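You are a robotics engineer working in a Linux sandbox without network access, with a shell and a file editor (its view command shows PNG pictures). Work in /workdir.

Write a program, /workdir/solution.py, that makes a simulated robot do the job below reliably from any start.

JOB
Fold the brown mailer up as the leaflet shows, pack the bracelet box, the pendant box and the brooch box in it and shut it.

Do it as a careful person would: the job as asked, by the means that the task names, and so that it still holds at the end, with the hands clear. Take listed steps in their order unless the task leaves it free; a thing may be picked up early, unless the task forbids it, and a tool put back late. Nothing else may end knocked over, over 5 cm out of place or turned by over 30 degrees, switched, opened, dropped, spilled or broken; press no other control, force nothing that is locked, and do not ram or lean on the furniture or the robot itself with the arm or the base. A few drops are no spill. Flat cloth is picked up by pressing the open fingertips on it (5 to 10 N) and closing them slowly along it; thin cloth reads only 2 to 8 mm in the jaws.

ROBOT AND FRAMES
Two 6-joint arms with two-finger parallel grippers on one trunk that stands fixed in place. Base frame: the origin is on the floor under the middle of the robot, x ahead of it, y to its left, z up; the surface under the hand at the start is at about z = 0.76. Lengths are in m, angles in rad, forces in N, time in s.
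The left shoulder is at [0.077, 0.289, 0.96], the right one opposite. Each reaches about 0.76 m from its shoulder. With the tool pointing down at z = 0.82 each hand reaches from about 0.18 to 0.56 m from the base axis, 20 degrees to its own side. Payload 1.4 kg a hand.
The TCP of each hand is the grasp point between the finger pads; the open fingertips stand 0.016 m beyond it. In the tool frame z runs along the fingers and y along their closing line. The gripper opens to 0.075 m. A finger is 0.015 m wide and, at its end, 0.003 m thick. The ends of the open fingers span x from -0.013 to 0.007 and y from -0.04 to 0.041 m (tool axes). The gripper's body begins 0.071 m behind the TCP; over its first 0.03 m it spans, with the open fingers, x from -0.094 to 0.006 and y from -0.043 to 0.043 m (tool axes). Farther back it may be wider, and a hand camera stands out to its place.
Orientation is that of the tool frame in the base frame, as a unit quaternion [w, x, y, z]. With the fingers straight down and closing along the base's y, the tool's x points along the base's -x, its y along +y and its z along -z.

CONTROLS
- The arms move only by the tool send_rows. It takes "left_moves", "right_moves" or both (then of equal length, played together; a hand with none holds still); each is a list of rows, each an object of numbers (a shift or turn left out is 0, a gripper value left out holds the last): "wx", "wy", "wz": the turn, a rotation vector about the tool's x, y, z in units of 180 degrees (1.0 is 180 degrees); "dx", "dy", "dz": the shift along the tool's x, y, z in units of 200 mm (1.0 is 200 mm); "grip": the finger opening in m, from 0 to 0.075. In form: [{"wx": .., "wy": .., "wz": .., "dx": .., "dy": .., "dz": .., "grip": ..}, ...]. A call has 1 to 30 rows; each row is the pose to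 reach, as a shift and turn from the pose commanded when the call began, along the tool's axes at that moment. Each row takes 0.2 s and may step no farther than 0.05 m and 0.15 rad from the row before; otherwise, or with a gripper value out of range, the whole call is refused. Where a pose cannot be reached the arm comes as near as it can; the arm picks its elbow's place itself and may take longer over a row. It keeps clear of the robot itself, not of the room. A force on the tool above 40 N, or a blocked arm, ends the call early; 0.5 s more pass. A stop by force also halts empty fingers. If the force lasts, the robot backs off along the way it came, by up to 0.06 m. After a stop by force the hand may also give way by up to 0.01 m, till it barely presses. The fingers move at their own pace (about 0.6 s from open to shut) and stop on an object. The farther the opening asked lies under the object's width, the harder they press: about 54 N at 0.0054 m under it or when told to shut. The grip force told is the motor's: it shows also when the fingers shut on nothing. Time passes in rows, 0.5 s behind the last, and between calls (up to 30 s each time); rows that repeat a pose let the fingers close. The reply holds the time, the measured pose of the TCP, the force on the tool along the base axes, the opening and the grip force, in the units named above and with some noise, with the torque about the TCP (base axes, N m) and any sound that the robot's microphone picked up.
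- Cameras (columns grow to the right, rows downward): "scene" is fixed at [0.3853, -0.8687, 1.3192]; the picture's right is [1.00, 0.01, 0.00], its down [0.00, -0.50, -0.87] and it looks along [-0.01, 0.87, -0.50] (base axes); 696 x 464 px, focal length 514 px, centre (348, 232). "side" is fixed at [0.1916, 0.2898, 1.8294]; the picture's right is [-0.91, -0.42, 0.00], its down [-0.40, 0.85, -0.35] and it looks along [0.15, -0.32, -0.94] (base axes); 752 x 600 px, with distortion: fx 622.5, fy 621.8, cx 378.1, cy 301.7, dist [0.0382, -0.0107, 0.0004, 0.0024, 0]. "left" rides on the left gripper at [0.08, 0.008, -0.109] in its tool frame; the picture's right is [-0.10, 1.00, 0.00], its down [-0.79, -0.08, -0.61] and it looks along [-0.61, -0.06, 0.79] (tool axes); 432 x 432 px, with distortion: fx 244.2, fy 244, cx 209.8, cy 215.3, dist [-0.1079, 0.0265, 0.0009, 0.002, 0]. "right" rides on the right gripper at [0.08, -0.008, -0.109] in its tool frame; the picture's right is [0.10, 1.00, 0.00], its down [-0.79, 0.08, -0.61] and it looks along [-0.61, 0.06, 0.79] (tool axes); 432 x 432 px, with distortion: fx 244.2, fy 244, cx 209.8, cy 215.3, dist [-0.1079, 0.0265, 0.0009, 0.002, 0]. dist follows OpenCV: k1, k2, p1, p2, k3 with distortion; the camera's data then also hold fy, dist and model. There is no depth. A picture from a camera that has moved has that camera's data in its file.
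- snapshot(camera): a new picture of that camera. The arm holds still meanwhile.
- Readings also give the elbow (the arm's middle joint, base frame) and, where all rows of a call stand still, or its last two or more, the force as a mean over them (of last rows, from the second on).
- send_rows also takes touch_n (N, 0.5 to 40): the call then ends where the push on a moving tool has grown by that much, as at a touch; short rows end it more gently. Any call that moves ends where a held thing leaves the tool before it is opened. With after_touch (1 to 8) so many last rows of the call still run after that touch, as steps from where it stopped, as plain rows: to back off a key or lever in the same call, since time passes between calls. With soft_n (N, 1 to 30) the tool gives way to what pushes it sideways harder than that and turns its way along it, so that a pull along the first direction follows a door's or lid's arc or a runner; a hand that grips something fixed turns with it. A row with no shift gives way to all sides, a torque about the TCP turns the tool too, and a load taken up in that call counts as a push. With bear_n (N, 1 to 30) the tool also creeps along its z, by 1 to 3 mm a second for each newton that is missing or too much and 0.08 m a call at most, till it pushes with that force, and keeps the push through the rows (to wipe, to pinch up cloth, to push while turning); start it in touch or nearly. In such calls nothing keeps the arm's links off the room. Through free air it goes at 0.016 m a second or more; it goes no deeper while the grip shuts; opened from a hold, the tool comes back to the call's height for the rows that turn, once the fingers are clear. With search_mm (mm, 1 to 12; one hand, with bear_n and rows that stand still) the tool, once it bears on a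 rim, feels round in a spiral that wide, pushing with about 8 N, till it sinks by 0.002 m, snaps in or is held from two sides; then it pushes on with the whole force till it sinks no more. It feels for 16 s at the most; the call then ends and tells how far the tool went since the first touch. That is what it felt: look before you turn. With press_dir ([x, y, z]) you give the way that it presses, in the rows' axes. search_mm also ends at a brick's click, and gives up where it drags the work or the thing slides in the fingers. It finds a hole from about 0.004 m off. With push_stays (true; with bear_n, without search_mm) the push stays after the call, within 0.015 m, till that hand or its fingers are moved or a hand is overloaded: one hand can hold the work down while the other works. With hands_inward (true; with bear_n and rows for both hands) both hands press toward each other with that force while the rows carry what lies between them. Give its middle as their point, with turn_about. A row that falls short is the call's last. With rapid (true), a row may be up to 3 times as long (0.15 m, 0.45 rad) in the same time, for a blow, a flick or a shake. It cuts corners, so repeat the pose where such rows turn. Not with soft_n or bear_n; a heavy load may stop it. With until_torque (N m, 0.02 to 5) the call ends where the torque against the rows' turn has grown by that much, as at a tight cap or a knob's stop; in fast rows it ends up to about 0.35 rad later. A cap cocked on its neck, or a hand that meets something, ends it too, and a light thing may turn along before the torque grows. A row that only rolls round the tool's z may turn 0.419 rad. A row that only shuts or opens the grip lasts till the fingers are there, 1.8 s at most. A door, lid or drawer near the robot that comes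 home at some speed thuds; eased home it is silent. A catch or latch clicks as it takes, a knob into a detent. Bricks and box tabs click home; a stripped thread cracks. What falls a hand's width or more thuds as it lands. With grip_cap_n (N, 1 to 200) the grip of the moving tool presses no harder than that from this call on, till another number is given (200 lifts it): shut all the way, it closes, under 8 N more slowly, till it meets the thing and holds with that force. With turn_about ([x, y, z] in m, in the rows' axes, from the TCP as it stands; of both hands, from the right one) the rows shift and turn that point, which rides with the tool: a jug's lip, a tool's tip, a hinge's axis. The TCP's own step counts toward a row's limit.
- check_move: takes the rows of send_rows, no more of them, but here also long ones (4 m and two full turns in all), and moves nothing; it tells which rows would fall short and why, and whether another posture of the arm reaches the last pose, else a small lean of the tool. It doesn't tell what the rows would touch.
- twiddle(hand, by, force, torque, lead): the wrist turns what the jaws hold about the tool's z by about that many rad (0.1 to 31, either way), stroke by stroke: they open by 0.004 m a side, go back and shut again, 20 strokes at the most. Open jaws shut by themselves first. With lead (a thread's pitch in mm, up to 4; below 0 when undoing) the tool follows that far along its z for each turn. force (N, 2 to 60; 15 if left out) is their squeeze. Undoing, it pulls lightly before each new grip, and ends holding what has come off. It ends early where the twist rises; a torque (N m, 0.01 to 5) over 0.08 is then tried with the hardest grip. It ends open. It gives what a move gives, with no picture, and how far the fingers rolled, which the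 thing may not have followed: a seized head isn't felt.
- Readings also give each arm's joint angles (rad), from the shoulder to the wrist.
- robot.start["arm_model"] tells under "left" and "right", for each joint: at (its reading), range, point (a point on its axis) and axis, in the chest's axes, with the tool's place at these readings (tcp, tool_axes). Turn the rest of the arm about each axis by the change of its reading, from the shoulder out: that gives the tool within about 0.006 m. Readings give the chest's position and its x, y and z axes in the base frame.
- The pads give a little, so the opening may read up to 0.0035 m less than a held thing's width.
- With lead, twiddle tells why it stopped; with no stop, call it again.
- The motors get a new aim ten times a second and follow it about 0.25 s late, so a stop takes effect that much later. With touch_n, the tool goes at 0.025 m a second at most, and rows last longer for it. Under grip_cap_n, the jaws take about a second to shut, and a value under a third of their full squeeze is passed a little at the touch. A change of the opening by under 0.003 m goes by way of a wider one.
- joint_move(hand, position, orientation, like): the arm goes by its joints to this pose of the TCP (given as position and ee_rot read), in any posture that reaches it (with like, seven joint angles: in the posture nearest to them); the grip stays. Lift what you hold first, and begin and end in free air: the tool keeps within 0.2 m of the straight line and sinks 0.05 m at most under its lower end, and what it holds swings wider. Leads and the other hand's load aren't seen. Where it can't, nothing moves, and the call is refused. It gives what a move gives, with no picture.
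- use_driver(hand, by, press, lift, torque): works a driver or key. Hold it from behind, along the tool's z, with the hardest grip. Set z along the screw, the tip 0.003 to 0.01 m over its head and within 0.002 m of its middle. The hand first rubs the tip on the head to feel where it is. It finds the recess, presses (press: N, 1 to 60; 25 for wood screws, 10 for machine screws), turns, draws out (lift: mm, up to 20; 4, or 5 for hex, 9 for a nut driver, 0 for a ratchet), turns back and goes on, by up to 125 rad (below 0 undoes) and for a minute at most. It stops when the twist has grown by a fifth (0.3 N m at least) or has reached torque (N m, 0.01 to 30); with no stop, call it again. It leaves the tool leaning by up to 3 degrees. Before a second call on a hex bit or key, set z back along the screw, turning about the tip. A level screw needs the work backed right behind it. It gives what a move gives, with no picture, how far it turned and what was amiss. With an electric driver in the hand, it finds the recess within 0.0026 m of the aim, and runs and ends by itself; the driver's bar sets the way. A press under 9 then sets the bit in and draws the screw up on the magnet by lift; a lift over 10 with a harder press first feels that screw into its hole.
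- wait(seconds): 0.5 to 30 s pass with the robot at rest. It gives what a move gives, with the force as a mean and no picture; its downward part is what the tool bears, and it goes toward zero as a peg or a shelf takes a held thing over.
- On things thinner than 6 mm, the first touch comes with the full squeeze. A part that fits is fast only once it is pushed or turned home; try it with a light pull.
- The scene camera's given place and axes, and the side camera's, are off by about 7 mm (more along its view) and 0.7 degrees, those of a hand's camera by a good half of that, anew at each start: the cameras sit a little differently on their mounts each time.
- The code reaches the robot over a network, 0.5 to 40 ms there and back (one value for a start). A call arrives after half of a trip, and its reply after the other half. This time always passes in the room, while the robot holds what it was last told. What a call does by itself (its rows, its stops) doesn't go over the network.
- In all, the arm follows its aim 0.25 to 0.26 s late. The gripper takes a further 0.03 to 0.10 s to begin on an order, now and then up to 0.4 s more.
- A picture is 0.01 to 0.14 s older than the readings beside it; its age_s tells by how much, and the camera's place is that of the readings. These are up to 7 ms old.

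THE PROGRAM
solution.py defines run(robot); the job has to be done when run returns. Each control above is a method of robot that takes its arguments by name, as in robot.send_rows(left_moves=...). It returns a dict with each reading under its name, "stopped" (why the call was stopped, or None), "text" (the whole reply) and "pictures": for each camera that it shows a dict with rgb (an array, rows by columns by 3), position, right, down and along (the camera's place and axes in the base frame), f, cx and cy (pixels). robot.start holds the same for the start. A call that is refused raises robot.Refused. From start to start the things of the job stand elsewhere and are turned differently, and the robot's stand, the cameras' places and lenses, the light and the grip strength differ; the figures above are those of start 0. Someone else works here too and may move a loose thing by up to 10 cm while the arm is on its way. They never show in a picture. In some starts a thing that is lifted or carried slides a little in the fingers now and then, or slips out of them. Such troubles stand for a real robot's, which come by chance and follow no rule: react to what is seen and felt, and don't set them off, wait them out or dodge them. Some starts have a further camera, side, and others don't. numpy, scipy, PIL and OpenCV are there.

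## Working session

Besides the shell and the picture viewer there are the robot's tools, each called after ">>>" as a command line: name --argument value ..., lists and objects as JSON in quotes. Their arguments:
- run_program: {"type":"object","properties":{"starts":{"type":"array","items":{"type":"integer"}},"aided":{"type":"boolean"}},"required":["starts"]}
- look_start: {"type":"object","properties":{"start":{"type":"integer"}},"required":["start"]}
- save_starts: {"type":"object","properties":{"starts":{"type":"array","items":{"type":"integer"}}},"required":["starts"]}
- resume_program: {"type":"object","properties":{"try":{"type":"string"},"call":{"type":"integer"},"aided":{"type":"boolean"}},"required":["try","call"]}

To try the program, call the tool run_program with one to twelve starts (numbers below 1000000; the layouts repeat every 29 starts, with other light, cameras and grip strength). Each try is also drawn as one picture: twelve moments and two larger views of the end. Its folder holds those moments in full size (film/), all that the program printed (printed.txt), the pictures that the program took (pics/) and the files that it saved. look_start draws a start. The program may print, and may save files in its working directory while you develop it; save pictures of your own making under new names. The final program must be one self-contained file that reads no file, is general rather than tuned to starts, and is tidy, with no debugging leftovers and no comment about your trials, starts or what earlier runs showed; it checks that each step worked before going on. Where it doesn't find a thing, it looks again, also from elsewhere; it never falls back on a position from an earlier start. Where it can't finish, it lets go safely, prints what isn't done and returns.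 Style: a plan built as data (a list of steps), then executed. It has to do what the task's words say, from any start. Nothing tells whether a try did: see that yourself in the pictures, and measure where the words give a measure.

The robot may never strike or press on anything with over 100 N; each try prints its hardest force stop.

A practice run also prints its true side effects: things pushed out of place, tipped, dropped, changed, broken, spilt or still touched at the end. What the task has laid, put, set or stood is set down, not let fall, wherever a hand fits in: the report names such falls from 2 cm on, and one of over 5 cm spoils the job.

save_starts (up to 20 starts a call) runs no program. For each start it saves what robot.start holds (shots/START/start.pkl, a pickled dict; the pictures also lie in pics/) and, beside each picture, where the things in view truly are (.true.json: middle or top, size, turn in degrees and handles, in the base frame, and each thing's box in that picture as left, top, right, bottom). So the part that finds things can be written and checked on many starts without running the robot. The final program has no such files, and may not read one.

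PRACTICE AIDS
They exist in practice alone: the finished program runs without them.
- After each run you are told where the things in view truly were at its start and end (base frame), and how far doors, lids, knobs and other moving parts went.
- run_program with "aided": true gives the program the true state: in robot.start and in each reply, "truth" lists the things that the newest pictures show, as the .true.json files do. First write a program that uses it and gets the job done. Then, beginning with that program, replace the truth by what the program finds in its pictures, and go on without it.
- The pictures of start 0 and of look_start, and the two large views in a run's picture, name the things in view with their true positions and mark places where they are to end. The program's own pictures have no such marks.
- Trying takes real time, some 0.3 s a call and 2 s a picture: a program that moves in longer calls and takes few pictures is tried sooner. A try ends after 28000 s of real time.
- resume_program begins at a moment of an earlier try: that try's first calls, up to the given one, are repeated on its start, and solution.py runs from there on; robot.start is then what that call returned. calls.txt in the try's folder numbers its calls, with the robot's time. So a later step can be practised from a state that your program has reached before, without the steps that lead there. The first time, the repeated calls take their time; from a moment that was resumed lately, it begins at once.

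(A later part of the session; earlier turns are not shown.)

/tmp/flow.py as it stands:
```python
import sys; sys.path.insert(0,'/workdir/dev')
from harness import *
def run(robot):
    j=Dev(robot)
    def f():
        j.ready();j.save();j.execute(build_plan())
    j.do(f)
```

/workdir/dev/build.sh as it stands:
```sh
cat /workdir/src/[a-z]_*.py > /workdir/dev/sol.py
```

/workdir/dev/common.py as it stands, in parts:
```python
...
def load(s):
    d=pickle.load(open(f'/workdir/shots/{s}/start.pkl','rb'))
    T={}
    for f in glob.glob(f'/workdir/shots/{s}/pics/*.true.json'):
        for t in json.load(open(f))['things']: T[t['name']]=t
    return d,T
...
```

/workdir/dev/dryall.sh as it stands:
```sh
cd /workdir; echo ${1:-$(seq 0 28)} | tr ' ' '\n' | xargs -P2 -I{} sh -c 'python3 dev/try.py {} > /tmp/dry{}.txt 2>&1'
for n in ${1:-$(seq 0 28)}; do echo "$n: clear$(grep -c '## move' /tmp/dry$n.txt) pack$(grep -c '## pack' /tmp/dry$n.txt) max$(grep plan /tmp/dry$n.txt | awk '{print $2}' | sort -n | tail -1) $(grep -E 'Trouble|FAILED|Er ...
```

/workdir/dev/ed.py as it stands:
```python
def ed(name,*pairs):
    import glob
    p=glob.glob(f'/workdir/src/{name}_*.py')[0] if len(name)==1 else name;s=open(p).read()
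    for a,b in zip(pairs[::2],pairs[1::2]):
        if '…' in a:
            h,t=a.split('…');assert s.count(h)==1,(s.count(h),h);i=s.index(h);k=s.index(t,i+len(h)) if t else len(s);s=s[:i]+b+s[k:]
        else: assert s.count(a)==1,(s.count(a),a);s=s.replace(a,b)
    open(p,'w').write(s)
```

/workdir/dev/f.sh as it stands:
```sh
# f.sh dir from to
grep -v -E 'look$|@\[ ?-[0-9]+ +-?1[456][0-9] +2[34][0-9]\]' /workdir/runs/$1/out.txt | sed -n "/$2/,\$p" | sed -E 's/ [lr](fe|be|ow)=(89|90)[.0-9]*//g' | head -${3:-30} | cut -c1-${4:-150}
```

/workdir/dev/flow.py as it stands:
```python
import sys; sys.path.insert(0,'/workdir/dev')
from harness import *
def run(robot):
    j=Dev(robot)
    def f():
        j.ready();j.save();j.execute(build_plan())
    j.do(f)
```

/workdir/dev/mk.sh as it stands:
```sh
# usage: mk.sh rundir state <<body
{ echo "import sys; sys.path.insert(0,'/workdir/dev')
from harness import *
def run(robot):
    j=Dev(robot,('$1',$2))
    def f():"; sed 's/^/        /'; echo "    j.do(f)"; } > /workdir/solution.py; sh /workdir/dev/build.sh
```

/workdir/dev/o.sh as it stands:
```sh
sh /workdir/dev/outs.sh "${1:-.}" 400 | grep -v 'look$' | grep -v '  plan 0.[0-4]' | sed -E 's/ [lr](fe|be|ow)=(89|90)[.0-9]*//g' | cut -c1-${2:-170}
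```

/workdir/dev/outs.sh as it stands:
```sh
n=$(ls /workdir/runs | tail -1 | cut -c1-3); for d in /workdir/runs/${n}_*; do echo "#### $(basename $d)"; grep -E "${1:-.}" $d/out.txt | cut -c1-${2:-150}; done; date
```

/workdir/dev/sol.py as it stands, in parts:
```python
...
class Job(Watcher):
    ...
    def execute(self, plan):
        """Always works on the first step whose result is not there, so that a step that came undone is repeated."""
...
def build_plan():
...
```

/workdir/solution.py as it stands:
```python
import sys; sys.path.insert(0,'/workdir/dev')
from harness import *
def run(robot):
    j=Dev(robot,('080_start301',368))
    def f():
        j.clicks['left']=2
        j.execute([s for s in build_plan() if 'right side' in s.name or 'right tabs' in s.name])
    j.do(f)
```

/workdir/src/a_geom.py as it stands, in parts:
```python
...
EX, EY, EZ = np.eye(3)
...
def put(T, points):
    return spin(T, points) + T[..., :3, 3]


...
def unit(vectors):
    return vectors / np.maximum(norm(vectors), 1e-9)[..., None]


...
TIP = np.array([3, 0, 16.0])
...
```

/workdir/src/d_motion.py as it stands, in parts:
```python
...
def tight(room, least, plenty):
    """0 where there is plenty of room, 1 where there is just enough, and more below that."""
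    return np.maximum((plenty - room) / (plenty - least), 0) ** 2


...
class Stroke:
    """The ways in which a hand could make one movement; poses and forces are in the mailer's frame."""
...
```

```bash
cd /workdir; cat dev/harness.py; ls runs/080_start316 runs/080_start316/film; sed -n 72,92p runs/080_start316/calls.txt | cut -c1-260; head -30 runs/080_start316/out.txt | cut -c1-200
```

```text
import os
os.environ['OMP_NUM_THREADS']=os.environ['OPENBLAS_NUM_THREADS']='1'
import sys,pickle,time,traceback,copy
import sol
from sol import *
np.set_printoptions(precision=1,suppress=True,linewidth=200)
CEN={'floor':(0,0),'front wall':(-101.8,0),'back wall':(102.2,0),'lid':(202.2,0)}
for sd,s in SIGN.items():
    for k,v in {'front ear':(-100.8,135),'back ear':(100.8,135),'outer wall':(0,144),'wall top':(0,182.9),'inner wall':(0,221.2),'lid wing':(203.6,123.8)}.items(): CEN[f'{sd} {k}']=(v[0],v[1]*s)
def pr(*a): print(' '.join(' '.join(map(str,a)).replace('[ ','[').split()).replace('. ',' ').replace('.]',']').replace(' ]',']').replace('-0 ','0 ').replace('-0]','0]'))
def short(k): return ''.join(w[0] for w in k.split())
def describe(T):
    z=T[:3,2];lean=np.degrees(np.arccos(np.clip(-z[2],-1,1)));tw=compass(-z);R=turn(spin(turn(EZ,tw),EY),-lean)@T[:3,:3]
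    return f"r{compass(-R[:,0]):.0f} l{lean:.0f} t{tw:.0f} @{put(T,TIP).round().astype(int)}"
def tdict(r): return {(t['name'].replace('brown mailer ','') if t['name']!='brown mailer' else 'floor'):t for t in r.get('truth') or []}
def tplace(T,ang,guess):
    K=[k for k in T if k in CEN]
    if not K: return np.array(guess,float),0
    Q=np.array([T[k]['centre'] for k in K])*1000;free=[k for k in PANELS if k!='floor' and k not in T and family(k)&set(K)]
    def f(x):
        F=panel_frames({**ang,**dict(zip(free,x[3:]))});return np.r_[(put(placed(*x[:3]),np.array([put(F[k],np.r_[CEN[k],1.4]) for k in K]))-Q).ravel(),(x[2:]-x0[2:])*.01]
    x0=np.r_[guess,[ang.get(k,0) for k in free]];r=least_squares(f,x0,loss='soft_l1',max_nfev=30);ang.update({k:round(v,1) for k,v in zip(free,r.x[3:])});return r.x[:3],np.abs(r.fun).max()
class Spy:
    gauge=np.eye(4)
    def __init__(s,robot,n=0):
        s.r=robot;s.start=robot.start;s.Refused=robot.Refused;s.n=n;s.ang={};s.T={};s.take(robot.start)
    def take(s,r):
        if r.get('truth'): s.T={k:{**t,'centre':put(s.gauge,np.array(t['centre'])*1000)/1000,'yaw':t.get('yaw',0)+compass(s.gauge[:,0])} for k,t in tdict(r).items() if 'centre' in t};s.ang.update({k:t['now'] for k,t in s.T.items() if 'now' in t})
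        for l in r.get('text','').split('\n'):
            if l and not l.startswith(('left','right','chest','clock','stopped in','truth','hardest','stops so')) and not r.get('pictures'): print('   TEXT',s.n,l[:100])
    def __getattr__(s,name):
        def f(**k):
            r=getattr(s.r,name)(**k);s.n+=1;s.take(r);return r
        return f
class Dev(Job):
    def __init__(s,robot,resume=None):
        sys.stdout=open('out.txt','w',buffering=1);s.log=[];s.t0=time.time();s.shown={}
        (Rig if resume else Job).__init__(s,Spy(robot))
        if resume:
            d,n=resume;st=pickle.load(open(f'/workdir/runs/{d}/state{n}.pkl','rb'));s.robot.n=n;s.robot.ang={**st.pop('ang'),**s.robot.ang};s.__dict__.update({'whim':0,'packed':{},'set_aside':set(),'seen_angles':st['angles'],'latching':None,**st,**({'clicks':Counter(st['latched'])} if type(st['clicks'])==int else {})});s.angles={k:v for k,v in s.angles.items() if k in PANELS};s.robot.gauge=s.gauge;s.robot.take(robot.start)
            if abs(s.reply['clock']-robot.start['clock'])>1 and robot.start['clock']>0:
                a,_=min(pickle.load(open(f'/workdir/runs/{d}/trace.pkl','rb')),key=lambda e:abs(e[1]['clock']-robot.start['clock']));s.reply=robot.start
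                for h,arm in s.arms.items(): arm.aim=a[h];arm.pose=arm.true(arm.ik(a[h]));arm.gap=s.read_gap(h)
    def ready(s):
        """calibrates, or takes the calibration that an earlier run made on this start"""
        st=s.robot.start;s.key='%.4f_%.4f'%tuple(st['pictures']['scene']['position'][:2]);path=f'/workdir/dev/cal/{s.key}.pkl'
        s.number=int(os.getcwd().split('start')[-1])
        if os.path.exists(path):
            c=pickle.load(open(path,'rb'));s.place=c['place'];s.scene_pose=c['scene'];s.gauge=c['gauge'];s.table_edges=c['edges']
            for h in SIGN: s.arms[h].trim=c[h];s.take_readings_as_aim(h)
        else:
            s.find_blank();pr('found',s.place);s.survey()
            true=np.load('/workdir/dev/poses.npy')[s.number%29]*[1000,1000,57.296]+[0,0,.11];s.gauge=placed(*s.place)@inv(placed(*true));pr('place',s.place,'error',s.place-true)
            for h in SIGN: pr(h,(s.arms[h].trim-TRIM_MEAN)/(TRIM_SPREAD+1e-9))
            pickle.dump(dict(edges=s.table_edges,place=s.place,scene=s.scene_pose,gauge=s.gauge,number=s.number,**{h:s.arms[h].trim for h in SIGN}),open(path,'wb'))
        s.robot.gauge=s.gauge;import common;np.set_printoptions(precision=1,suppress=True,linewidth=200)
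        s.robot.take({'truth':list(common.load(s.number%29)[1].values())});s.scan_table()
    def view(s,cam):
        v=Job.view(s,cam);s.log.append(dict(cam=cam,tag='view',n=s.robot.n,view=copy.copy(v),truth=s.robot.T,ang=dict(s.robot.ang),place=s.place,angles=dict(s.angles)));return v
    def save(s,tag=''):
        st={k:v for k,v in s.__dict__.items() if k not in('robot','log','t0','shown')};st['ang']=s.robot.ang
        pickle.dump(st,open(f'state{s.robot.n}.pkl','wb'));pr(f'== {s.robot.n} t{s.reply["clock"]:.0f}',s.place.round(),' '.join(f'{short(k)}={v:.0f}' for k,v in s.angles.items() if abs(v-s.told.get(k,0))>3.5));s.told={k:v if abs(v-s.told.get(k,0))>3.5 else s.told.get(k,0) for k,v in s.angles.items()}
    def snap(s,cam,tag=''):
        if cam=='side':
            if 'side' in s.robot.start['pictures']: s.robot.snapshot(camera=cam)
        else: s.view(cam)
    def trueboxes(s,T):
        for k in BOX_SIZES:
            if k in T: s.boxes[k]=pose(turn(EZ,T[k]['yaw']+(90 if T[k]['size'][1]>T[k]['size'][0]+.005 else 0)),np.array(T[k]['centre'])*1000)
    def peek(s,cam): s.snap(cam,'peek')
    def truelook(s,cams=('side','scene')):
        for c in cams: s.snap(c,'look')
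        if os.getcwd().startswith('/tmp'): return
        s.trueboxes(s.robot.T);tplace(s.robot.T,s.robot.ang,s.place);s.angles.update(s.robot.ang);s.place,e=tplace(s.robot.T,s.robot.ang,s.place);s.note('look')
    def look(s,creases=()):
        if os.getcwd().startswith('/tmp'):
            for h in SIGN: s.stand_by(h)
            s.packed={k:inv(s.frame)@w for k,w in s.boxes.items() if s.erected() and s.at_tray(k)};return s.save()
        try: Job.look(s,creases)
        finally: s.log[-1]['creases']=creases
        T={k:v for e in s.log[-3:] for k,v in e['truth'].items()};A={**s.angles,**{k:t['now'] for k,t in T.items() if 'now' in t and k in PANELS}};p,_=tplace(T,dict(A),s.place)
        bad=[f'{short(k)} {s.angles[k]:.0f}/{v:.0f}' for k,v in A.items() if abs(v-s.angles[k])>(9 if 'ear' in k else 12 if 'top' in k or 'inner' in k else 5)]
        bad+=[f"{k[:4]} {(s.boxes[k][:3,3]-T[k]['centre']*1000).round()}" for k in s.boxes if k in T and s.at_tray(k) and norm(s.boxes[k][:3,3]-T[k]['centre']*1000)>7]
        if bad or np.abs((p-s.place)*(1,1,3)).max()>4 or s.fit.agreement<.84 or s.fit.amiss: pr('  SEEN',(s.place-p).round(),'%.2f'%s.fit.agreement,*bad,*['?'+short(k) for k in s.fit.amiss])
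        s.save()
    def spot(s,name,*a):
        r=Job.spot(s,name,*a);B=dict(s.boxes);s.trueboxes(s.robot.T);m=90 if 'broo' in name else 180
        if name in B and name in s.robot.T: e=inv(s.boxes[name])@B[name];pr('  spot',name[:4],r,e[:2,3].round(),round((compass(e[:,0])+m/2)%m-m/2))
        else: pr('  spot',name[:4],r)
        s.boxes=B;return r
    def note(s,tag,side=None,want=None):
        R=s.robot;p,e=tplace(R.T,R.ang,s.place);d=inv(s.frame)@placed(*p);o=f'{R.n} {tag}'
        if side:
            tip=put(s.hand(side),TIP);o+=f' {side[0]} tip{tip.round()} F{s.read_force(side).round()}'+(f' gap {s.read_gap(side):.1f}' if abs(s.read_gap(side)-s.arms[side].gap)>1.5 or tag.startswith('grip') else '')
            if want is not None: o+=f' lag{tip-put(want,TIP)}'
        ch={short(k):v for k,v in R.ang.items() if abs(v-s.shown.get(k,0))>.7};s.shown.update({k:v for k,v in R.ang.items() if short(k) in ch})
        pr(o,' '.join(f'{k}={v}' for k,v in ch.items()),(f'off{np.r_[d[:2,3],p[2]-s.place[2]]}' if np.abs(np.r_[d[:2,3],2*(p[2]-s.place[2])]).max()>1 else '')+(f' e{e:.0f}' if e>2 else '')+(f' TILT {R.T["floor"]["tilt"]}' if R.T.get('floor',{}).get('tilt') else ''))
    def choose(s,*a,**k):
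        o=Job.choose(s,*a,**k)
        if sys._getframe(1).f_code.co_name!='stand_by': print('  plan %.2f %.2f'%s.cramp,' | '.join(x.side[0]+' '+describe(x.poses[min(1,len(x.poses)-1)]) for x in o))
        return o
    def play(s,*a,**k):
        try: Job.play(s,*a,**k)
        finally: s.trace.append(({h:s.arms[h].aim for h in SIGN},{k:v for k,v in s.reply.items() if k not in('pictures','truth','text')}))
    trace=[];told={}
    def do(s,f):
        try: f()
        except Failed as e: print('FAILED',s.robot.n,str(e)[:110],[f.name for f in traceback.extract_tb(e.__traceback__)][2:5])
        except Exception: traceback.print_exc(file=sys.stdout,limit=-3)
        print(f'end clock {s.reply["clock"]:.0f} real {time.time()-s.t0:.0f} cpu {time.process_time():.0f}')
        pickle.dump(s.log,open('log.pkl','wb'));pickle.dump(s.trace,open('trace.pkl','wb'))
    def show(s): pr(s.place,' '.join(f'{short(k)}={v:.0f}' for k,v in s.angles.items() if abs(v)>2))
    def need(s,*c):
        for k,lo,hi in c:
            if not lo<=s.angles[k]<=hi and not os.getcwd().startswith('/tmp'): raise Failed(f'{k} is {s.angles[k]}')
def full(j):
    R=j.robot;K=[k for k in R.T if k in CEN];Q=put(inv(j.frame),np.array([R.T[k]['centre'] for k in K])*1000);F=panel_frames({**j.angles,**R.ang});P=np.array([put(F[k],np.r_[CEN[k],1.4]) for k in K])
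    x=least_squares(lambda x:(put(nudge(x),P)-Q).ravel(),np.zeros(6));g=inv(nudge(x.x)@F['tuck flap'])@j.hand('right')
    pr('     rot',np.degrees(x.x[:3]),'pos',x.x[3:],'res %.1f'%np.abs(x.fun).max(),'pad in flap',put(g,PAD)-(267,0,1.4),'z',10*g[:3,2],'y',10*g[:3,1],'tip',put(F['tuck flap'],(331,0,1.4)),'tuck flap' in K)
runs/080_start316:
calls.txt
film
film.png
log.pkl
out.txt
pics
printed.txt
solution.py
state119.pkl
state151.pkl
state178.pkl
state198.pkl
state233.pkl
state258.pkl
state281.pkl
state307.pkl
state341.pkl
state367.pkl
state400.pkl
state411.pkl
state427.pkl
state443.pkl
state459.pkl
state475.pkl
state496.pkl
state514.pkl
state532.pkl
state549.pkl
state73.pkl
state99.pkl
trace.pkl

runs/080_start316/film:
00_0s.png
01_46s.png
02_96s.png
03_174s.png
04_262s.png
05_382s.png
06_490s.png
07_576s.png
08_692s.png
09_847s.png
10_956s.png
11_1088s.png
72 123.4 s send_rows
73 123.5 s snapshot
74 131.0 s send_rows
75 132.6 s send_rows
76 133.7 s send_rows
77 134.9 s send_rows
78 136.0 s send_rows
79 137.2 s send_rows
80 138.3 s send_rows
81 140.5 s send_rows
82 142.0 s send_rows
83 143.2 s send_rows
84 144.3 s send_rows
85 145.5 s send_rows
86 146.6 s send_rows
87 147.8 s send_rows
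88 150.2 s send_rows
89 151.0 s send_rows
90 152.6 s send_rows
91 155.1 s send_rows
92 155.9 s send_rows
found [367 125.5 -1.2]
66 misses [0.3 0.3 0.3 0.3 0.3 0.4 0.4 0.4 0.4 0.4 0.4 0.5 0.5 0.5 0.5 0.5 0.5 0.5 0.5 0.6 0.6 0.6 0.7 0.7 0.7 0.7 0.8 0.8 0.9 1.6] scene 0.87 off[10 0.6 -0.2]
place [351.8 114.7 -1.4] error [-10.3 -0.3 0.2]
left [0.7 -0.9 0.1 1.9 -1 0.7 -1.9 1.3 -0.1 -0.6 -0.1 0.8 -1.3 1 0 0.7 0.1 -0.8 0 0.2 0 0.2 0.6 0]
right [-0.4 -0.8 0.3 -0.2 0.6 0.1 0.3 -0.9 0.5 0.3 0.9 -0.5 1.2 0.5 0 -0.7 -0.1 0.2 0 0.5 -0.2 -0.9 -0.2 0]
  plan 0.00 0.00 r r-0 l10 t-179 @[-105 -348  211]
  plan 0.00 0.00 r r-0 l10 t-179 @[  34 -335  211]
  plan 0.00 0.25 r r-0 l20 t-179 @[ 137 -282  197]
spot brac True [2 -1] 0
spot pend True [-2 -1] 0
spot broo True [-2 1] 0
== 73 t123 [352 115 -1]
  plan 0.00 0.10 l r6 l0 t-180 @[-20 244   3] | r r-39 l0 t-180 @[ -30 -170    3]
88 STOP stopped in row 10 (left hand): the force on the tool passed its limit [-0.3, -0.2, 0.0] [1.3, -0.4, 2.8] bw=1.0 off[16.5 14.5 14.6]
Trouble while trying to lift a lid wing: an arm was stopped: stopped in row 10 (left hand): the force on the tool passed its limit at 40 N (the readings are from after the stop); the commanded pose is
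  plan 0.00 0.09 l r0 l38 t105 @[-44 161 241]
  plan 0.00 0.10 r r-15 l38 t-105 @[ -43 -155  246]
== 99 t165 [369 129 13]
  plan 0.01 0.08 l r47 l0 t-180 @[-58 169   3] | r r92 l15 t-38 @[ -44 -171    3]
114 dragged off[0.4 1.6 1.6]
  plan 0.00 0.02 l r0 l38 t105 @[-44 161 241]
  plan 0.00 0.04 r r-15 l38 t-105 @[ -43 -155  246]
== 119 t202 [372 137 26]
119 ## lift a lid wing
  plan 0.00 0.41 r r135 l40 t-160 @[170   0   4] | l r-0 l6 t90 @[216 140   3]
140 nick -1.8 bw=-0.0 llw=1.2
142 pry l tip[212 121 51] F[1 -1 2] lag[-3.5 -7.2 -0.4] llw=38.5
143 creased l tip[213 107 63] F[1 -1 2] lag[-2.6 -4 -1.5] llw=56.9
146 off llw=28.2 off[-1.1 -0.4 -0.2]
  plan 0.00 0.00 l r0 l38 t105 @[-44 161 241]
```

```bash
cd /workdir; cat src/a_geom.py | sed -n 90,207p; cat runs/080_start316/printed.txt | head -20 | cut -c1-300; cd dev; python3 - <<'E'
import pickle,numpy as np
np.set_printoptions(precision=3,suppress=True,linewidth=200)
t=pickle.load(open('/workdir/runs/080_start316/trace.pkl','rb'))
for a,r in t:
    if 145<r['clock']<156: print(r['clock'],a['left'][:3,3],r['left_position'],r['left_force'],r['left_joint angles'],r['stopped'],[ (k,v) for k,v in r.items() if 'hard' in k or 'stops' in k])
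E
```

```text
    half = np.divide(BOX_SIZES[name], 2)
    return box_distance(put(inv(where), points), -half, half)


# ---------------------------------------------------------------- the arms

JOINT_POINTS = np.array([[0, 0, 0], [20, 0, 0], [20, 0, 264], [265, 0, 324], [339, 0, 324], [339, 0, 324.0]])
JOINT_AXES = np.array([EZ, EY, EY, EY, EZ, EX])
JOINT_LOW = np.array([-2.58, -1.535, -1.0, -1.535, -1.535, -2.059])
JOINT_HIGH = np.array([2.58, 2.059, 1.483, 1.535, 1.535, 2.059])
JOINT_STIFFNESS = np.array([250, 330, 330, 14, 15, 12.0])  # N m / rad
TCP_AT_ZERO = pose([[0, 0, 1], [0, 1, 0], [-1, 0, 0]], (505.3, 0, 280))
LINK_MASSES = [(1, 1.47, (20, 0, 130)), (2, 0.98, (140, 0, 318)), (3, 0.47, (320, 0, 378)),
               (4, 0.40, (375, 0, 328)), (5, 0.70, (420, 0, 324))]
DOWN = np.diag([-1.0, 1, -1])
TIP = np.array([3, 0, 16.0])
PAD = np.array([2, 0, -4.0])
WIDE = 75.0

# How a real arm differs from its readings: joint offsets, camera mount, arm mount, sag under load.
TRIM_MEAN = np.r_[0, .012, 0, 0, 0, 0, [0] * 6, 0, -.024, 0, 0, 0, -3, 0, .0008, .0005, .008, .015, 0]
TRIM_SPREAD = np.r_[.01, .012, .01, .05, .03, .05, [.005] * 3, [4] * 3, .004, .01, 0, 15, 5, 4,
                    0, .0003, .0003, .004, .002, 0]

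# Balls (x, y, z, radius) that cover one shut finger, the rest of the hand and the arm's links.
FINGER_BALLS = np.array([(3, 1, 13, 3), (2, 1.5, 1, 3.5), (-14, 1.5, 0, 3.5), (2, 3, -14, 4.5), (-28, 2, -15, 4),
                         (0, 5, -30, 7), (-44, 4, -31, 5), (-2, 9, -45, 9), (-30, 6, -42, 8), (-64, 8, -47, 6),
                         (-4, 13, -62, 11), (-44, 12, -62, 10), (-83, 12, -60, 8), (-4, 13, -80, 11)])
HAND_BALLS = np.array([(x, y, -84, 13) for x in (-7, -44, -81) for y in (-30, 0, 30)]
                      + [(x, y, -77, 6) for x in (-88, -62, -26, 0) for y in (-37, 37)]
                      + [(-44, 0, z, 34) for z in (-122, -165)]
                      + [(86, 0, -120, 18), (52, 0, -126, 9), (18, 0, -126, 10)], float)
LINK_BALLS = [(3, (339, 0, 390), 38), (3, (300, 0, 355), 38), (3, (265, 0, 324), 40),
              (2, (205, 0, 324), 30), (2, (150, 0, 324), 30), (2, (95, 0, 324), 32), (2, (25, 0, 280), 50)]
BALL_RADII = np.r_[np.repeat(FINGER_BALLS[:, 3], 2), HAND_BALLS[:, 3], [b[2] for b in LINK_BALLS]]
FINGER_ENDS, FINGERS = 10, 2 * len(FINGER_BALLS)


class Arm:
    """One arm: its kinematics, its calibration and what it was last told."""

    def __init__(self, side):
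        self.side = side
        self.base = np.array([60, 300 * SIGN[side], 960.0])
        self.trim = TRIM_MEAN.copy()
        self.camera = self.aim = self.pose = self.force = None
        self.gap = WIDE

    def links(self, q):
        steps = about(JOINT_AXES, JOINT_POINTS, np.degrees(q))
        frames = [pose(p=self.base)]
        for j in range(6):
            frames.append(frames[-1] @ steps[..., j, :, :])
        return np.stack(frames[1:], -3)

    def fk(self, q):
        return self.links(q)[..., 5, :, :] @ TCP_AT_ZERO

    def ik(self, T):
        """Joint angles for a TCP pose; beyond the arm's length the elbow comes out past its limit."""
        x, y, z = (T[..., :3, i] for i in range(3))
        wrist = T[..., :3, 3] - 166.3 * z - 44 * x - self.base
        swing = np.arctan2(wrist[..., 1], wrist[..., 0])
        c, s = np.cos(swing), np.sin(swing)
        bend = np.arcsin(np.clip(c * z[..., 1] - s * z[..., 0], -1, 1))
        pitch = np.arctan2(-c * z[..., 0] - s * z[..., 1], -z[..., 2]) + np.pi / 2
        out = np.hypot(wrist[..., 0], wrist[..., 1]) - 20 - 74 * np.cos(pitch)
        up = wrist[..., 2] + 74 * np.sin(pitch)
        a, b, d = 264, np.hypot(245, 60), np.hypot(out, up)
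        shoulder = np.arctan2(out, up) - np.arccos(np.clip((a * a + d * d - b * b) / (2 * a * d), -1, 1))
        elbow = np.arctan2(245, -60) - np.arccos(np.clip((a * a + b * b - d * d) / (2 * a * b), -1, 1))
        elbow = elbow - 0.1 * np.clip(d - (a + b - 2), 0, 5)
        before = rot(swing[..., None] * EZ) @ rot(pitch[..., None] * EY) @ rot(bend[..., None] * EZ)
        across = spin(np.swapaxes(before, -1, -2), y)
        roll = np.arctan2(across[..., 2], across[..., 1])
        return np.stack([swing, shoulder, elbow, pitch - shoulder - elbow, bend, roll], -1)

    @staticmethod
    def torques(frames, point, force):
        lever = point[..., None, :] - put(frames, JOINT_POINTS)
        return (np.cross(spin(frames, JOINT_AXES), lever) * np.asarray(force)[..., None, :]).sum(-1) / 1000

    def weight(self, frames):
        return sum(self.torques(frames, put(frames[..., k, :, :], centre), -9.81 * mass * EZ) * (np.arange(6) <= k)
                   for k, mass, centre in LINK_MASSES)

    def mount(self, trim):
        return pose(p=self.base) @ nudge(trim[12:18]) @ pose(p=-self.base)

    def true(self, q, trim=None):
        """Where the unloaded TCP really is at these motor angles."""
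        trim = self.trim if trim is None else trim
        return self.mount(trim) @ self.fk(q + trim[:6] + trim[18:] * self.weight(self.links(q)))

    def eye(self, q, trim=None):
        trim = self.trim if trim is None else trim
        return self.true(q, trim) @ self.camera @ nudge(trim[6:12])

    def motor(self, T, force=(0, 0, 0)):
        """Motor angles that bring the real TCP to T while the fingertips push with that force."""
        q = self.ik(inv(self.mount(self.trim)) @ T)
        frames = self.links(q)
        load = self.torques(frames, put(T, TIP), force)
        return q - self.trim[:6] - self.trim[18:] * (self.weight(frames) - load) + load / JOINT_STIFFNESS

    def balls(self, T, gap):
        both = np.tile([1, -1], len(FINGER_BALLS))
        local = np.zeros(np.shape(gap) + (FINGERS + len(HAND_BALLS), 3))
        local[...] = np.r_[np.repeat(FINGER_BALLS[:, :3], 2, 0), HAND_BALLS[:, :3]]
        local[..., :FINGERS, 1] = (local[..., :FINGERS, 1] + np.asarray(gap)[..., None] / 2) * both
        frames = self.links(self.ik(T))[..., [b[0] for b in LINK_BALLS], :, :]
        return np.concatenate([put(T[..., None, :, :], local), put(frames, [b[1] for b in LINK_BALLS])], -2)


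def joint_room(q):
    return np.minimum(q - JOINT_LOW, JOINT_HIGH - q).min(-1)


145.5 [378.786 360.203 775.297] [0.3724, 0.3588, 0.7789] [1.0, -0.3, 11.0] [-0.148, 0.513, 0.0, 2.028, 0.503, 1.604, -0.147] None []
146.6 [378.786 360.203 775.297] [0.3725, 0.3588, 0.7789] [0.9, 0.2, 12.8] [-0.148, 0.513, 0.0, 2.028, 0.503, 1.604, -0.147] None []
147.8 [378.786 360.203 775.297] [0.3725, 0.3588, 0.7789] [1.3, 0.6, 11.2] [-0.148, 0.513, 0.0, 2.028, 0.503, 1.604, -0.147] None []
150.2 [321.5 370.  779.8] [0.3215, 0.37, 0.7798] [-0.3, -0.2, 0.0] [-0.241, 0.375, 0.0, 2.244, 0.424, 1.613, 0.028] stopped in row 10 (left hand): the force on the tool passed its limit at 40 N (the readings are from after the stop); the commanded pose is now the measured one [('stops so far', '1, the hardest at 40 N')]
151.0 [321.048 369.831 779.777] [0.3216, 0.3702, 0.7798] [-0.4, -1.0, 2.2] [-0.241, 0.375, 0.0, 2.244, 0.424, 1.613, 0.028] None [('stops so far', '1, the hardest at 40 N')]
152.6 [321.048 369.831 779.777] [0.3206, 0.3716, 0.7799] [0.5, 1.6, 2.2] [-0.241, 0.375, 0.0, 2.244, 0.426, 1.621, 0.024] None [('stops so far', '1, the hardest at 40 N')]
155.1 [321.487 368.963 857.9  ] [0.319, 0.3697, 0.8564] [-0.2, 0.5, -0.8] [-0.237, 0.187, 0.0, 2.119, 0.749, 1.62, 0.031] None [('stops so far', '1, the hardest at 40 N')]
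155.9 [321.487 368.963 857.9  ] [0.3192, 0.3698, 0.8563] [-0.9, 0.2, 0.0] [-0.237, 0.187, 0.0, 2.119, 0.747, 1.62, 0.031] None [('stops so far', '1, the hardest at 40 N')]
```

```bash
cd /workdir; sh dev/f.sh 080_start300 '## pack the pend' 22 200; sed -n 420,432p runs/080_start300/calls.txt; cd dev; python3 - <<'E'
import pickle,numpy as np
np.set_printoptions(precision=3,suppress=True,linewidth=200)
t=pickle.load(open('/workdir/runs/080_start300/trace.pkl','rb'))
c=[float(l.split()[1]) for l in open('/workdir/runs/080_start300/calls.txt') if l.split()[0] in('419','430')]
for a,r in t:
    if c[0]<=r['clock']<=c[1]: print(r['clock'],a['right'][:3,3].round(),r['right_position'],r['right_force'],r['right_opening'],r['stopped'],r.get('heard'))
E
```

```text
420 ## pack the pendant box off[-2.1 -0.8 -0.1]
  plan 0.67 2.43 r r35 l52 t-145 @[  61 -340    8]
spot pend True [-2 -1] 0
422 moved [1 0.5] 1 bw=88.2 l=-12.5 off[-2.2 -0.7 -0.2]
425 grip r tip[ 61 -339 7] F[0 0 0] gap 52.2 lag[-0.2 0.2 -1.4] off[-2.2 -0.7 -0.2]
   TEXT 427 heard: thud
427 STOP stopped in row 8 (right hand): the held thing left the tool; the comma [-1.2, -0.6, -0.2] [-0.4, 0.2, -0.8] bw=85.7 l=-7.2 off[-2.1 -0.8 -0.1]
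Trouble while trying to pack the pendant box: an arm was stopped: stopped in row 8 (right hand): the held thing left the tool; the commanded pose is now the measured one.
  plan 0.00 0.14 l r-30 l38 t105 @[-36 175 232]
432 tray bracelet box 0.61 l=-8.4 off[-1.9 -1 -0.1]
432 tray pendant box 0.00 off[-1.9 -1 -0.1]
== 432 t816 [418 123 0]
432 ## pack the pendant box off[-1.9 -1 -0.1]
spot pend True [-4 -3] 0
  plan 0.74 2.78 r r42 l52 t-138 @[  96 -306    8]
spot pend True [-3 -1] 0
435 moved [-1.3 -1.5] 0 l=-6.7 off[-2 -0.9 -0.1]
438 grip r tip[ 95 -306 8] F[0 0 0] gap 52.2 lag[-0.3 1.7 0] off[-2 -0.9 -0.1]
442 grip down r tip[-23 4 18] F[1 0 1] gap 52.2 lag[-0.8 0.9 2] off[-1.9 -0.9 -0.1]
449 tray bracelet box 0.74 bw=86.5 l=-8.7 off[-2.3 -1.2 -0.3]
449 tray pendant box 0.45 off[-2.3 -1.2 -0.3]
SEEN [2 1 0] 0.87 ?rbe
420 795.2 s snapshot
421 800.9 s send_rows
422 800.9 s snapshot
423 802.4 s send_rows
424 803.9 s send_rows
425 806.2 s send_rows
426 808.6 s send_rows
427 811.2 s send_rows
428 813.3 s send_rows
429 816.3 s send_rows
430 816.3 s snapshot
431 816.3 s snapshot
432 816.4 s snapshot
800.9 [ 474. -225.  838.] [0.4733, -0.225, 0.836] [0.1, -0.2, -0.5] 0.0734 None None
802.4 [ 474. -224.  802.] [0.4738, -0.2245, 0.8005] [-0.2, 0.6, -0.1] 0.0734 None None
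803.9 [ 474. -224.  778.] [0.4739, -0.2245, 0.7764] [-1.7, -0.5, -0.4] 0.0734 None None
806.2 [ 474. -224.  778.] [0.4739, -0.224, 0.7768] [0.0, -0.3, 0.3] 0.0522 None None
808.6 [ 475. -224.  883.] [0.475, -0.2251, 0.8807] [1.4, 0.0, -1.9] 0.0522 None None
811.2 [ 516.  -75. 1024.] [0.516, -0.0746, 1.0237] [-0.4, 0.2, -0.8] 0.0226 stopped in row 8 (right hand): the held thing left the tool; the commanded pose is now the measured one thud
813.3 [ 516.  -75. 1024.] [0.5159, -0.074, 1.0245] [-0.4, -0.8, 0.1] 0.0 None None
816.3 [ 385.  -56. 1010.] [0.3861, -0.0549, 1.0098] [0.1, -0.2, 0.2] 0.075 None None
```

```bash
cd /workdir/dev; cat > e_tmp.py <<'E'
from ed import ed
ed('g',"height * EZ + 6 * self.whim * inward","height * EZ + (2 + 6 * self.whim) * inward")
ed('h',"0)[2] < 80","0)[2] < 86")
ed('e','''"""Shut fingertips stand on the card and take it along."""''','''"""Shut fingertips stand on the card and take it along; they trail the wrist, or they would jam like a sprag."""''',
"    return Stroke(side, shifts @ stand.poses, stand.cost, forces=-10 * EZ, touches=stand.touches, shifts=shifts, pins=True)",
"""    poses = shifts @ stand.poses
    tips = put(poses, TIP)
    lead = ((tips - put(poses, WRIST)) * unit(np.gradient(tips, axis=1))).sum(-1).max(1)
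    return replace(stand, poses=poses, cost=stand.cost + tight(-lead, -40, 5), forces=-10 * EZ, shifts=shifts)""")
ed('a',"WIDE = 75.0","WRIST = np.array([-44, 0, -166.3])\nWIDE = 75.0",
"""        x, y, z = (T[..., :3, i] for i in range(3))
        wrist = T[..., :3, 3] - 166.3 * z - 44 * x - self.base""","""        y, z = T[..., :3, 1], T[..., :3, 2]
        wrist = put(T, WRIST) - self.base""")
E
python3 e_tmp.py; sed -n 1,89p ../src/a_geom.py; sh dev/f.sh 2>/dev/null; cd ..; sh dev/f.sh 080_start295 '^== 123' 6;  sh dev/mk.sh 080_start295 123 <<'E'
j.execute([s for s in build_plan() if 'raise the back' in s.name or 'raise the front' in s.name])
E
```

```text
"""Folds the brown mailer, packs the three jewellery boxes in it and shuts it.

Lengths are in mm, forces in N, joint angles in rad and all other angles in degrees.
The mailer's frame has its origin under the middle of its floor, X towards the lid and Y to the left.
"""
from collections import Counter
from contextlib import suppress
from dataclasses import dataclass, field, replace
from itertools import chain, compress, islice
from typing import Callable

import cv2
import numpy as np
from scipy.optimize import least_squares
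from scipy.spatial import KDTree
from scipy.spatial.transform import Rotation

TABLE = 760.0
BOX_SIZES = {"bracelet box": (150, 42, 19), "pendant box": (80, 54, 19), "brooch box": (54, 54, 19)}
SIGN = {"left": 1, "right": -1}
OTHER = {"left": "right", "right": "left"}
EX, EY, EZ = np.eye(3)


class Failed(Exception):
    """A step could not be done."""


# ---------------------------------------------------------------- geometry

def rot(vector):
    vector = np.array(vector, float)
    return Rotation.from_rotvec(vector.reshape(-1, 3)).as_matrix().reshape(vector.shape + (3,))


def turn(axis, degrees):
    return rot(np.radians(degrees)[..., None] * axis)


def rotvec(R):
    return Rotation.from_matrix(R.reshape(-1, 3, 3)).as_rotvec().reshape(R.shape[:-1])


def spin(R, vector):
    return np.einsum("...ab,...b->...a", R[..., :3, :3], vector)


def pose(R=np.eye(3), p=(0, 0, 0)):
    T = np.zeros(np.broadcast_shapes(np.shape(R)[:-2], np.shape(p)[:-1]) + (4, 4))
    T[..., :3, :3], T[..., :3, 3], T[..., 3, 3] = R, p, 1
    return T


def inv(T):
    R = np.swapaxes(T[..., :3, :3], -1, -2)
    return pose(R, -spin(R, T[..., :3, 3]))


def put(T, points):
    return spin(T, points) + T[..., :3, 3]


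def about(axis, point, degrees):
    R = turn(axis, degrees)
    return pose(R, point - spin(R, point))


def nudge(six):
    return pose(rot(six[..., :3]), six[..., 3:6])


def placed(x, y, heading):
    return pose(turn(EZ, heading), np.stack(np.broadcast_arrays(x, y, TABLE), -1))


def norm(vectors):
    return np.linalg.norm(vectors, axis=-1)


def unit(vectors):
    return vectors / np.maximum(norm(vectors), 1e-9)[..., None]


def box_distance(points, low, high):
    beyond = np.maximum(np.subtract(low, points), np.subtract(points, high))
    return norm(np.maximum(beyond, 0)) + np.minimum(beyond.max(-1), 0)


def distance_to_box(points, name, where):
== 123 t210 [374 139 26] llw=28
123 ## raise the back wall bw=0.9
  plan 0.10 2.18 r r-90 l28 t180 @[-28   0   4] | l r-0 l62 t90 @[211 146  28]
136 grip l tip[210 124 15] F[0 0 0] gap 2.6 lag[-0.7 1.3 0] bw=-0.0 off[1.5 1.2 -0.1]
137 m6 l tip[105 135 129] F[-5 -6 -7] gap 2.6 lag[16.3 2.3 -0.2] bw=64.6 llw=17.8 l=6.2 off[1.5 1 -0.2]
139 m9 l tip[64 139 119] F[-5 -7 -17] gap 2.6 lag[52.1 5 13.7] bw=70.2 llw=4.0 l=35.7 off[1.5 1 -0.3]
```

>>> resume_program --try "080_start295" --call 123 --aided true

```text
start 295: the program ran to its end; ended at 373 s after 82 calls; force stops 0; side effects: none; picture: runs/084_start295/film.png
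truly, at the start (base frame, m): brown mailer middle [0.383, 0.129, 0.761], turned -98.0 degrees; bracelet box middle [0.332, -0.202, 0.769], turned 156.0 degrees; brown mailer inside top [0.387, 0.128, 0.763], turned -98.0 degrees; pendant box middle [0.534, -0.173, 0.769], turned -10.0 degrees; brooch box middle [0.64, -0.115, 0.769], turned -15.0 degrees; brown mailer front wall middle [0.282, 0.143, 0.761], turned to 0.0 degrees (shut 90.0, open 0.0); brown mailer right inner wall middle [0.352, -0.09, 0.761], turned to 0.0 degrees (shut 90.0, open 0.0); brown mailer right wall top middle [0.357, -0.052, 0.761], turned to 0.0 degrees (shut 90.0, open 0.0); brown mailer right front ear middle [0.264, 0.009, 0.761], turned to -0.0 degrees (shut 90.0, open 0.0); brown mailer right outer wall middle [0.363, -0.014, 0.761], turned to 0.0 degrees (shut 90.0, open 0.0); brown mailer left front ear middle [0.302, 0.277, 0.761], turned to -0.0 degrees (shut 90.0, open 0.0); brown mailer left outer wall middle [0.403, 0.272, 0.761], turned to 0.0 degrees (shut 90.0, open 0.0); brown mailer back wall middle [0.484, 0.115, 0.761], turned to -0.0 degrees (shut 90.0, open 0.0); brown mailer left wall top middle [0.408, 0.31, 0.761], turned to 0.0 degrees (shut 90.0, open 0.0); brown mailer right back ear middle [0.464, -0.019, 0.761], turned to 0.0 degrees (shut 90.0, open 0.0); brown mailer left back ear middle [0.501, 0.249, 0.761], turned to 0.0 degrees (shut 90.0, open 0.0)
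truly, at the end (base frame, m): brown mailer middle [0.428, 0.14, 0.761], turned -98.0 degrees; bracelet box middle [0.332, -0.202, 0.769], turned 156.0 degrees; brown mailer inside top [0.432, 0.14, 0.763], turned -98.0 degrees; pendant box middle [0.534, -0.173, 0.769], turned -10.0 degrees; brooch box middle [0.64, -0.115, 0.769], turned -15.0 degrees; brown mailer right lid wing middle [0.511, 0.004, 0.892], turned to 0.1 degrees (shut 90.0, open 0.0); brown mailer left front ear middle [0.366, 0.28, 0.797], turned to -32.3 degrees (shut 90.0, open 0.0); brown mailer left lid wing middle [0.542, 0.25, 0.893], turned to 3.2 degrees (shut 90.0, open 0.0); brown mailer right front ear middle [0.33, 0.023, 0.797], turned to -35.0 degrees (shut 90.0, open 0.0); brown mailer tuck flap middle [0.565, 0.122, 0.98], turned to 0.0 degrees (shut 90.0, open 0.0); brown mailer lid middle [0.527, 0.127, 0.892], turned to -18.2 degrees (shut 90.0, open 0.0); brown mailer right wall top middle [0.404, -0.041, 0.762], turned to 0.4 degrees (shut 90.0, open 0.0); brown mailer right outer wall middle [0.409, -0.002, 0.762], turned to 0.0 degrees (shut 90.0, open 0.0); brown mailer right back ear middle [0.501, 0.002, 0.794], turned to -42.6 degrees (shut 90.0, open 0.0); brown mailer right inner wall middle [0.399, -0.079, 0.762], turned to -0.0 degrees (shut 90.0, open 0.0); brown mailer front wall middle [0.364, 0.149, 0.797], turned to 93.2 degrees (shut 90.0, open 0.0)
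truly, parts that move: brown mailer front wall turns from 90 (shut) to 0 (open) degrees: 0 at the start, 0 to 156.6 on the way, 93.2 at the end; brown mailer right inner wall turns from 90 (shut) to 0 (open) degrees: 0 at the start, 0 to 0 on the way, -0 at the end; brown mailer right wall top turns from 90 (shut) to 0 (open) degrees: 0 at the start, 0 to 0.4 on the way, 0.4 at the end; brown mailer right front ear turns from 90 (shut) to 0 (open) degrees: -0 at the start, -63.3 to 0.1 on the way, -35 at the end; brown mailer right outer wall turns from 90 (shut) to 0 (open) degrees: 0 at the start, 0 to 0.1 on the way, 0 at the end; brown mailer left front ear turns from 90 (shut) to 0 (open) degrees: -0 at the start, -58.9 to 0.1 on the way, -32.3 at the end; brown mailer left outer wall turns from 90 (shut) to 0 (open) degrees: 0 at the start, -0.1 to 0.2 on the way, 0 at the end; brown mailer back wall turns from 90 (shut) to 0 (open) degrees: -0 at the start, -0 to 160.9 on the way, 84.5 at the end
```

```bash
cd /workdir; sh dev/o.sh; sh dev/mk.sh 080_start301 368 <<'E'
j.clicks['left']=2; j.execute([s for s in build_plan() if 'raise the right' in s.name])
E
```

```text
#### 084_start295
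123 ## raise the back wall bw=0.9 llw=28.1
  plan 1.51 2.34 r r90 l28 t180 @[-28   0   4] | l r-0 l62 t90 @[211 146  28]
134 grip l tip[211 124 15] F[0 0 -1] gap 2.3 lag[-0.1 1.3 0.1] bw=-0.0
135 m6 l tip[90 127 138] F[-6 -3 -2] gap 2.6 lag[1.4 0.3 0.9] bw=76.9 llw=17.1 l=-4.8 off[-1.2 -1.8 -0.4]
137 m9 l tip[13 126 120] F[-2 -4 -6] gap 2.3 lag[0.4 -2 6] bw=132.2 llw=1.7 l=-40.5 off[-3.2 -6.2 -0.8]
143 top l tip[-11 132 87] F[-2 6 -15] gap 2.3 lag[-6.2 3.5 -9.7] bw=160.9 rbe=-76.8 lbe=-76.8 llw=0.4 l=-64.3 off[-3.2 -5.1 -0.5]
144 back l tip[61 129 140] F[2 3 3] gap 2.0 lag[-3.3 1.7 0.9] bw=95.2 lbe=-42.7 llw=-8.2 l=-1.6 off[-2 -4.3 0.1]
145 off bw=93.1 llw=2.7 l=-15.8 off[-2 -4.3 0.1]
== 152 t271 [374 134 26] bw=93 l=-16 lbe=-42 rbe=-44
167 dragged fw=1.0 bw=84.6 rbe=-42.7 l=-18.5 off[8.2 -0.8 -2.5]
== 172 t307 [432 139 -6] bw=84
172 ## raise the front wall
187 nick -1.5
188 lack [-2.4 1.4]
189 lack [0 -3.1]
190 pry l tip[-96 42 48] F[5 -1 1] lag[7.8 6.6 2.2] fw=30.8 off[4.3 0.8 -2.1]
197 top l tip[5 37 30] F[ 1 1 -18] lag[-6 2.1 -7] fw=156.6 rfe=-63.3 lfe=-58.9 off[4.2 0.8 -2.1]
198 off fw=93.2 rfe=-35.0 lfe=-32.3 off[4.3 0.8 -2.1]
== 205 t373 [437 140 -8] fw=93 lfe=-31 rfe=-37
end clock 373 real 318 cpu 12
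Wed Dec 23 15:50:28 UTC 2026
```

>>> resume_program --try "080_start301" --call 368 --aided true

```text
start 301: the program ran to its end; ended at 738 s after 27 calls; force stops 0; side effects: none; picture: runs/085_start301/film.png
truly, at the start (base frame, m): brown mailer middle [0.388, 0.13, 0.761], turned -93.0 degrees; bracelet box middle [0.313, -0.217, 0.769], turned -14.0 degrees; brown mailer inside top [0.392, 0.13, 0.763], turned -93.0 degrees; pendant box middle [0.56, -0.208, 0.769], turned 164.0 degrees; brooch box middle [0.514, -0.111, 0.769], turned 17.0 degrees; brown mailer front wall middle [0.287, 0.135, 0.761], turned to 0.0 degrees (shut 90.0, open 0.0); brown mailer right front ear middle [0.281, 0.0, 0.761], turned to -0.0 degrees (shut 90.0, open 0.0); brown mailer right outer wall middle [0.381, -0.014, 0.761], turned to 0.0 degrees (shut 90.0, open 0.0); brown mailer left front ear middle [0.294, 0.27, 0.761], turned to -0.0 degrees (shut 90.0, open 0.0); brown mailer left outer wall middle [0.395, 0.274, 0.761], turned to 0.0 degrees (shut 90.0, open 0.0); earbud case lid middle [0.385, -0.629, 0.788], turned to -0.0 degrees (shut 0.0, open 105.0); brown mailer back wall middle [0.49, 0.125, 0.761], turned to -0.0 degrees (shut 90.0, open 0.0); phone middle [0.368, -0.623, 0.765], turned -144.0 degrees; brown mailer right wall top middle [0.38, -0.052, 0.761], turned to 0.0 degrees (shut 90.0, open 0.0); earbud case middle [0.385, -0.63, 0.776], turned -105.0 degrees; brown mailer left wall top middle [0.397, 0.313, 0.761], turned to 0.0 degrees (shut 90.0, open 0.0)
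truly, at the end (base frame, m): brown mailer middle [0.425, 0.127, 0.761], turned -91.0 degrees; bracelet box middle [0.313, -0.217, 0.769], turned -14.0 degrees; brown mailer inside top [0.429, 0.127, 0.763], turned -91.0 degrees; pendant box middle [0.56, -0.208, 0.769], turned 164.0 degrees; brooch box middle [0.457, -0.266, 0.769], turned 140.0 degrees; brown mailer right inner wall middle [0.421, -0.049, 0.845], turned to -1.5 degrees (shut 90.0, open 0.0); brown mailer right lid wing middle [0.503, 0.001, 0.897], turned to 0.1 degrees (shut 90.0, open 0.0); brown mailer left lid wing middle [0.507, 0.249, 0.898], turned to 5.0 degrees (shut 90.0, open 0.0); brown mailer left wall top middle [0.428, 0.232, 0.832], turned to 93.9 degrees (shut 90.0, open 0.0); brown mailer right wall top middle [0.421, -0.038, 0.808], turned to 37.0 degrees (shut 90.0, open 0.0); brown mailer left front ear middle [0.39, 0.233, 0.797], turned to 89.6 degrees (shut 90.0, open 0.0); brown mailer tuck flap middle [0.521, 0.125, 0.992], turned to 0.0 degrees (shut 90.0, open 0.0); brown mailer left outer wall middle [0.428, 0.235, 0.797], turned to 89.6 degrees (shut 90.0, open 0.0); brown mailer right front ear middle [0.385, 0.022, 0.797], turned to 88.2 degrees (shut 90.0, open 0.0); brown mailer left inner wall middle [0.428, 0.228, 0.797], turned to 85.5 degrees (shut 90.0, open 0.0); brown mailer right outer wall middle [0.422, -0.01, 0.783], turned to 37.8 degrees (shut 90.0, open 0.0)
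truly, parts that move: brown mailer front wall turns from 90 (shut) to 0 (open) degrees: 0 at the start, 0 to 88 on the way, 88 at the end; brown mailer right front ear turns from 90 (shut) to 0 (open) degrees: -0 at the start, -0 to 90.1 on the way, 88.2 at the end; brown mailer right outer wall turns from 90 (shut) to 0 (open) degrees: 0 at the start, 0 to 90.3 on the way, 37.8 at the end; brown mailer left front ear turns from 90 (shut) to 0 (open) degrees: -0 at the start, -0 to 89.6 on the way, 89.6 at the end; brown mailer left outer wall turns from 90 (shut) to 0 (open) degrees: 0 at the start, 0 to 89.6 on the way, 89.6 at the end; earbud case lid turns from 0 (shut) to 105 (open) degrees: -0 at the start, -0 to -0 on the way, -0 at the end; brown mailer back wall turns from 90 (shut) to 0 (open) degrees: -0 at the start, -0 to 86.6 on the way, 86.6 at the end; brown mailer right wall top turns from 90 (shut) to 0 (open) degrees: 0 at the start, 0 to 85.7 on the way, 37 at the end
```

```bash
cd /workdir; sh dev/o.sh
```

```text
#### 085_start301
368 ## raise the right side fw=87.5 rfe=87.5 bw=86.8 lwt=93.9 liw=85.5 llw=4.9 l=-5.6 off[-2.3 2.9 0.3]
382 nick -0.5 off[-2.4 2.8 0.4]
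383 lack [0.3 2.3] off[-2.5 2.8 0.4]
384 lack [0.3 -0.7] off[-2.5 2.8 0.4]
385 pry r tip[ -8 -219 69] F[-1 0 1] lag[-2.1 2.4 3.9] row=14.4 rwt=8.0 riw=7.2 off[-2.6 2.8 0.4]
387 top r tip[-8 -56 85] F[0 1 -4] lag[-1.6 -1.5 4.4] rwt=85.7 riw=8.8 off[-2.6 2.9 0.4]
== 395 t738 [429 127 -1] row=36 rwt=37
end clock 738 real 100 cpu 5
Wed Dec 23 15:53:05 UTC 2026
```

```bash
cd /workdir; cp dev/flow.py solution.py; sh dev/build.sh; time sh dev/dryall.sh "4 7 20 28"
```

```text
4: clear2 pack3 max1.58   robot time 742
7: clear0 pack3 max1.58   robot time 743
20: clear3 pack3 max1.58   robot time 790
28: clear0 pack3 max1.58   robot time 717
real	1m44.968s
user	3m9.211s
sys	0m12.161s
```

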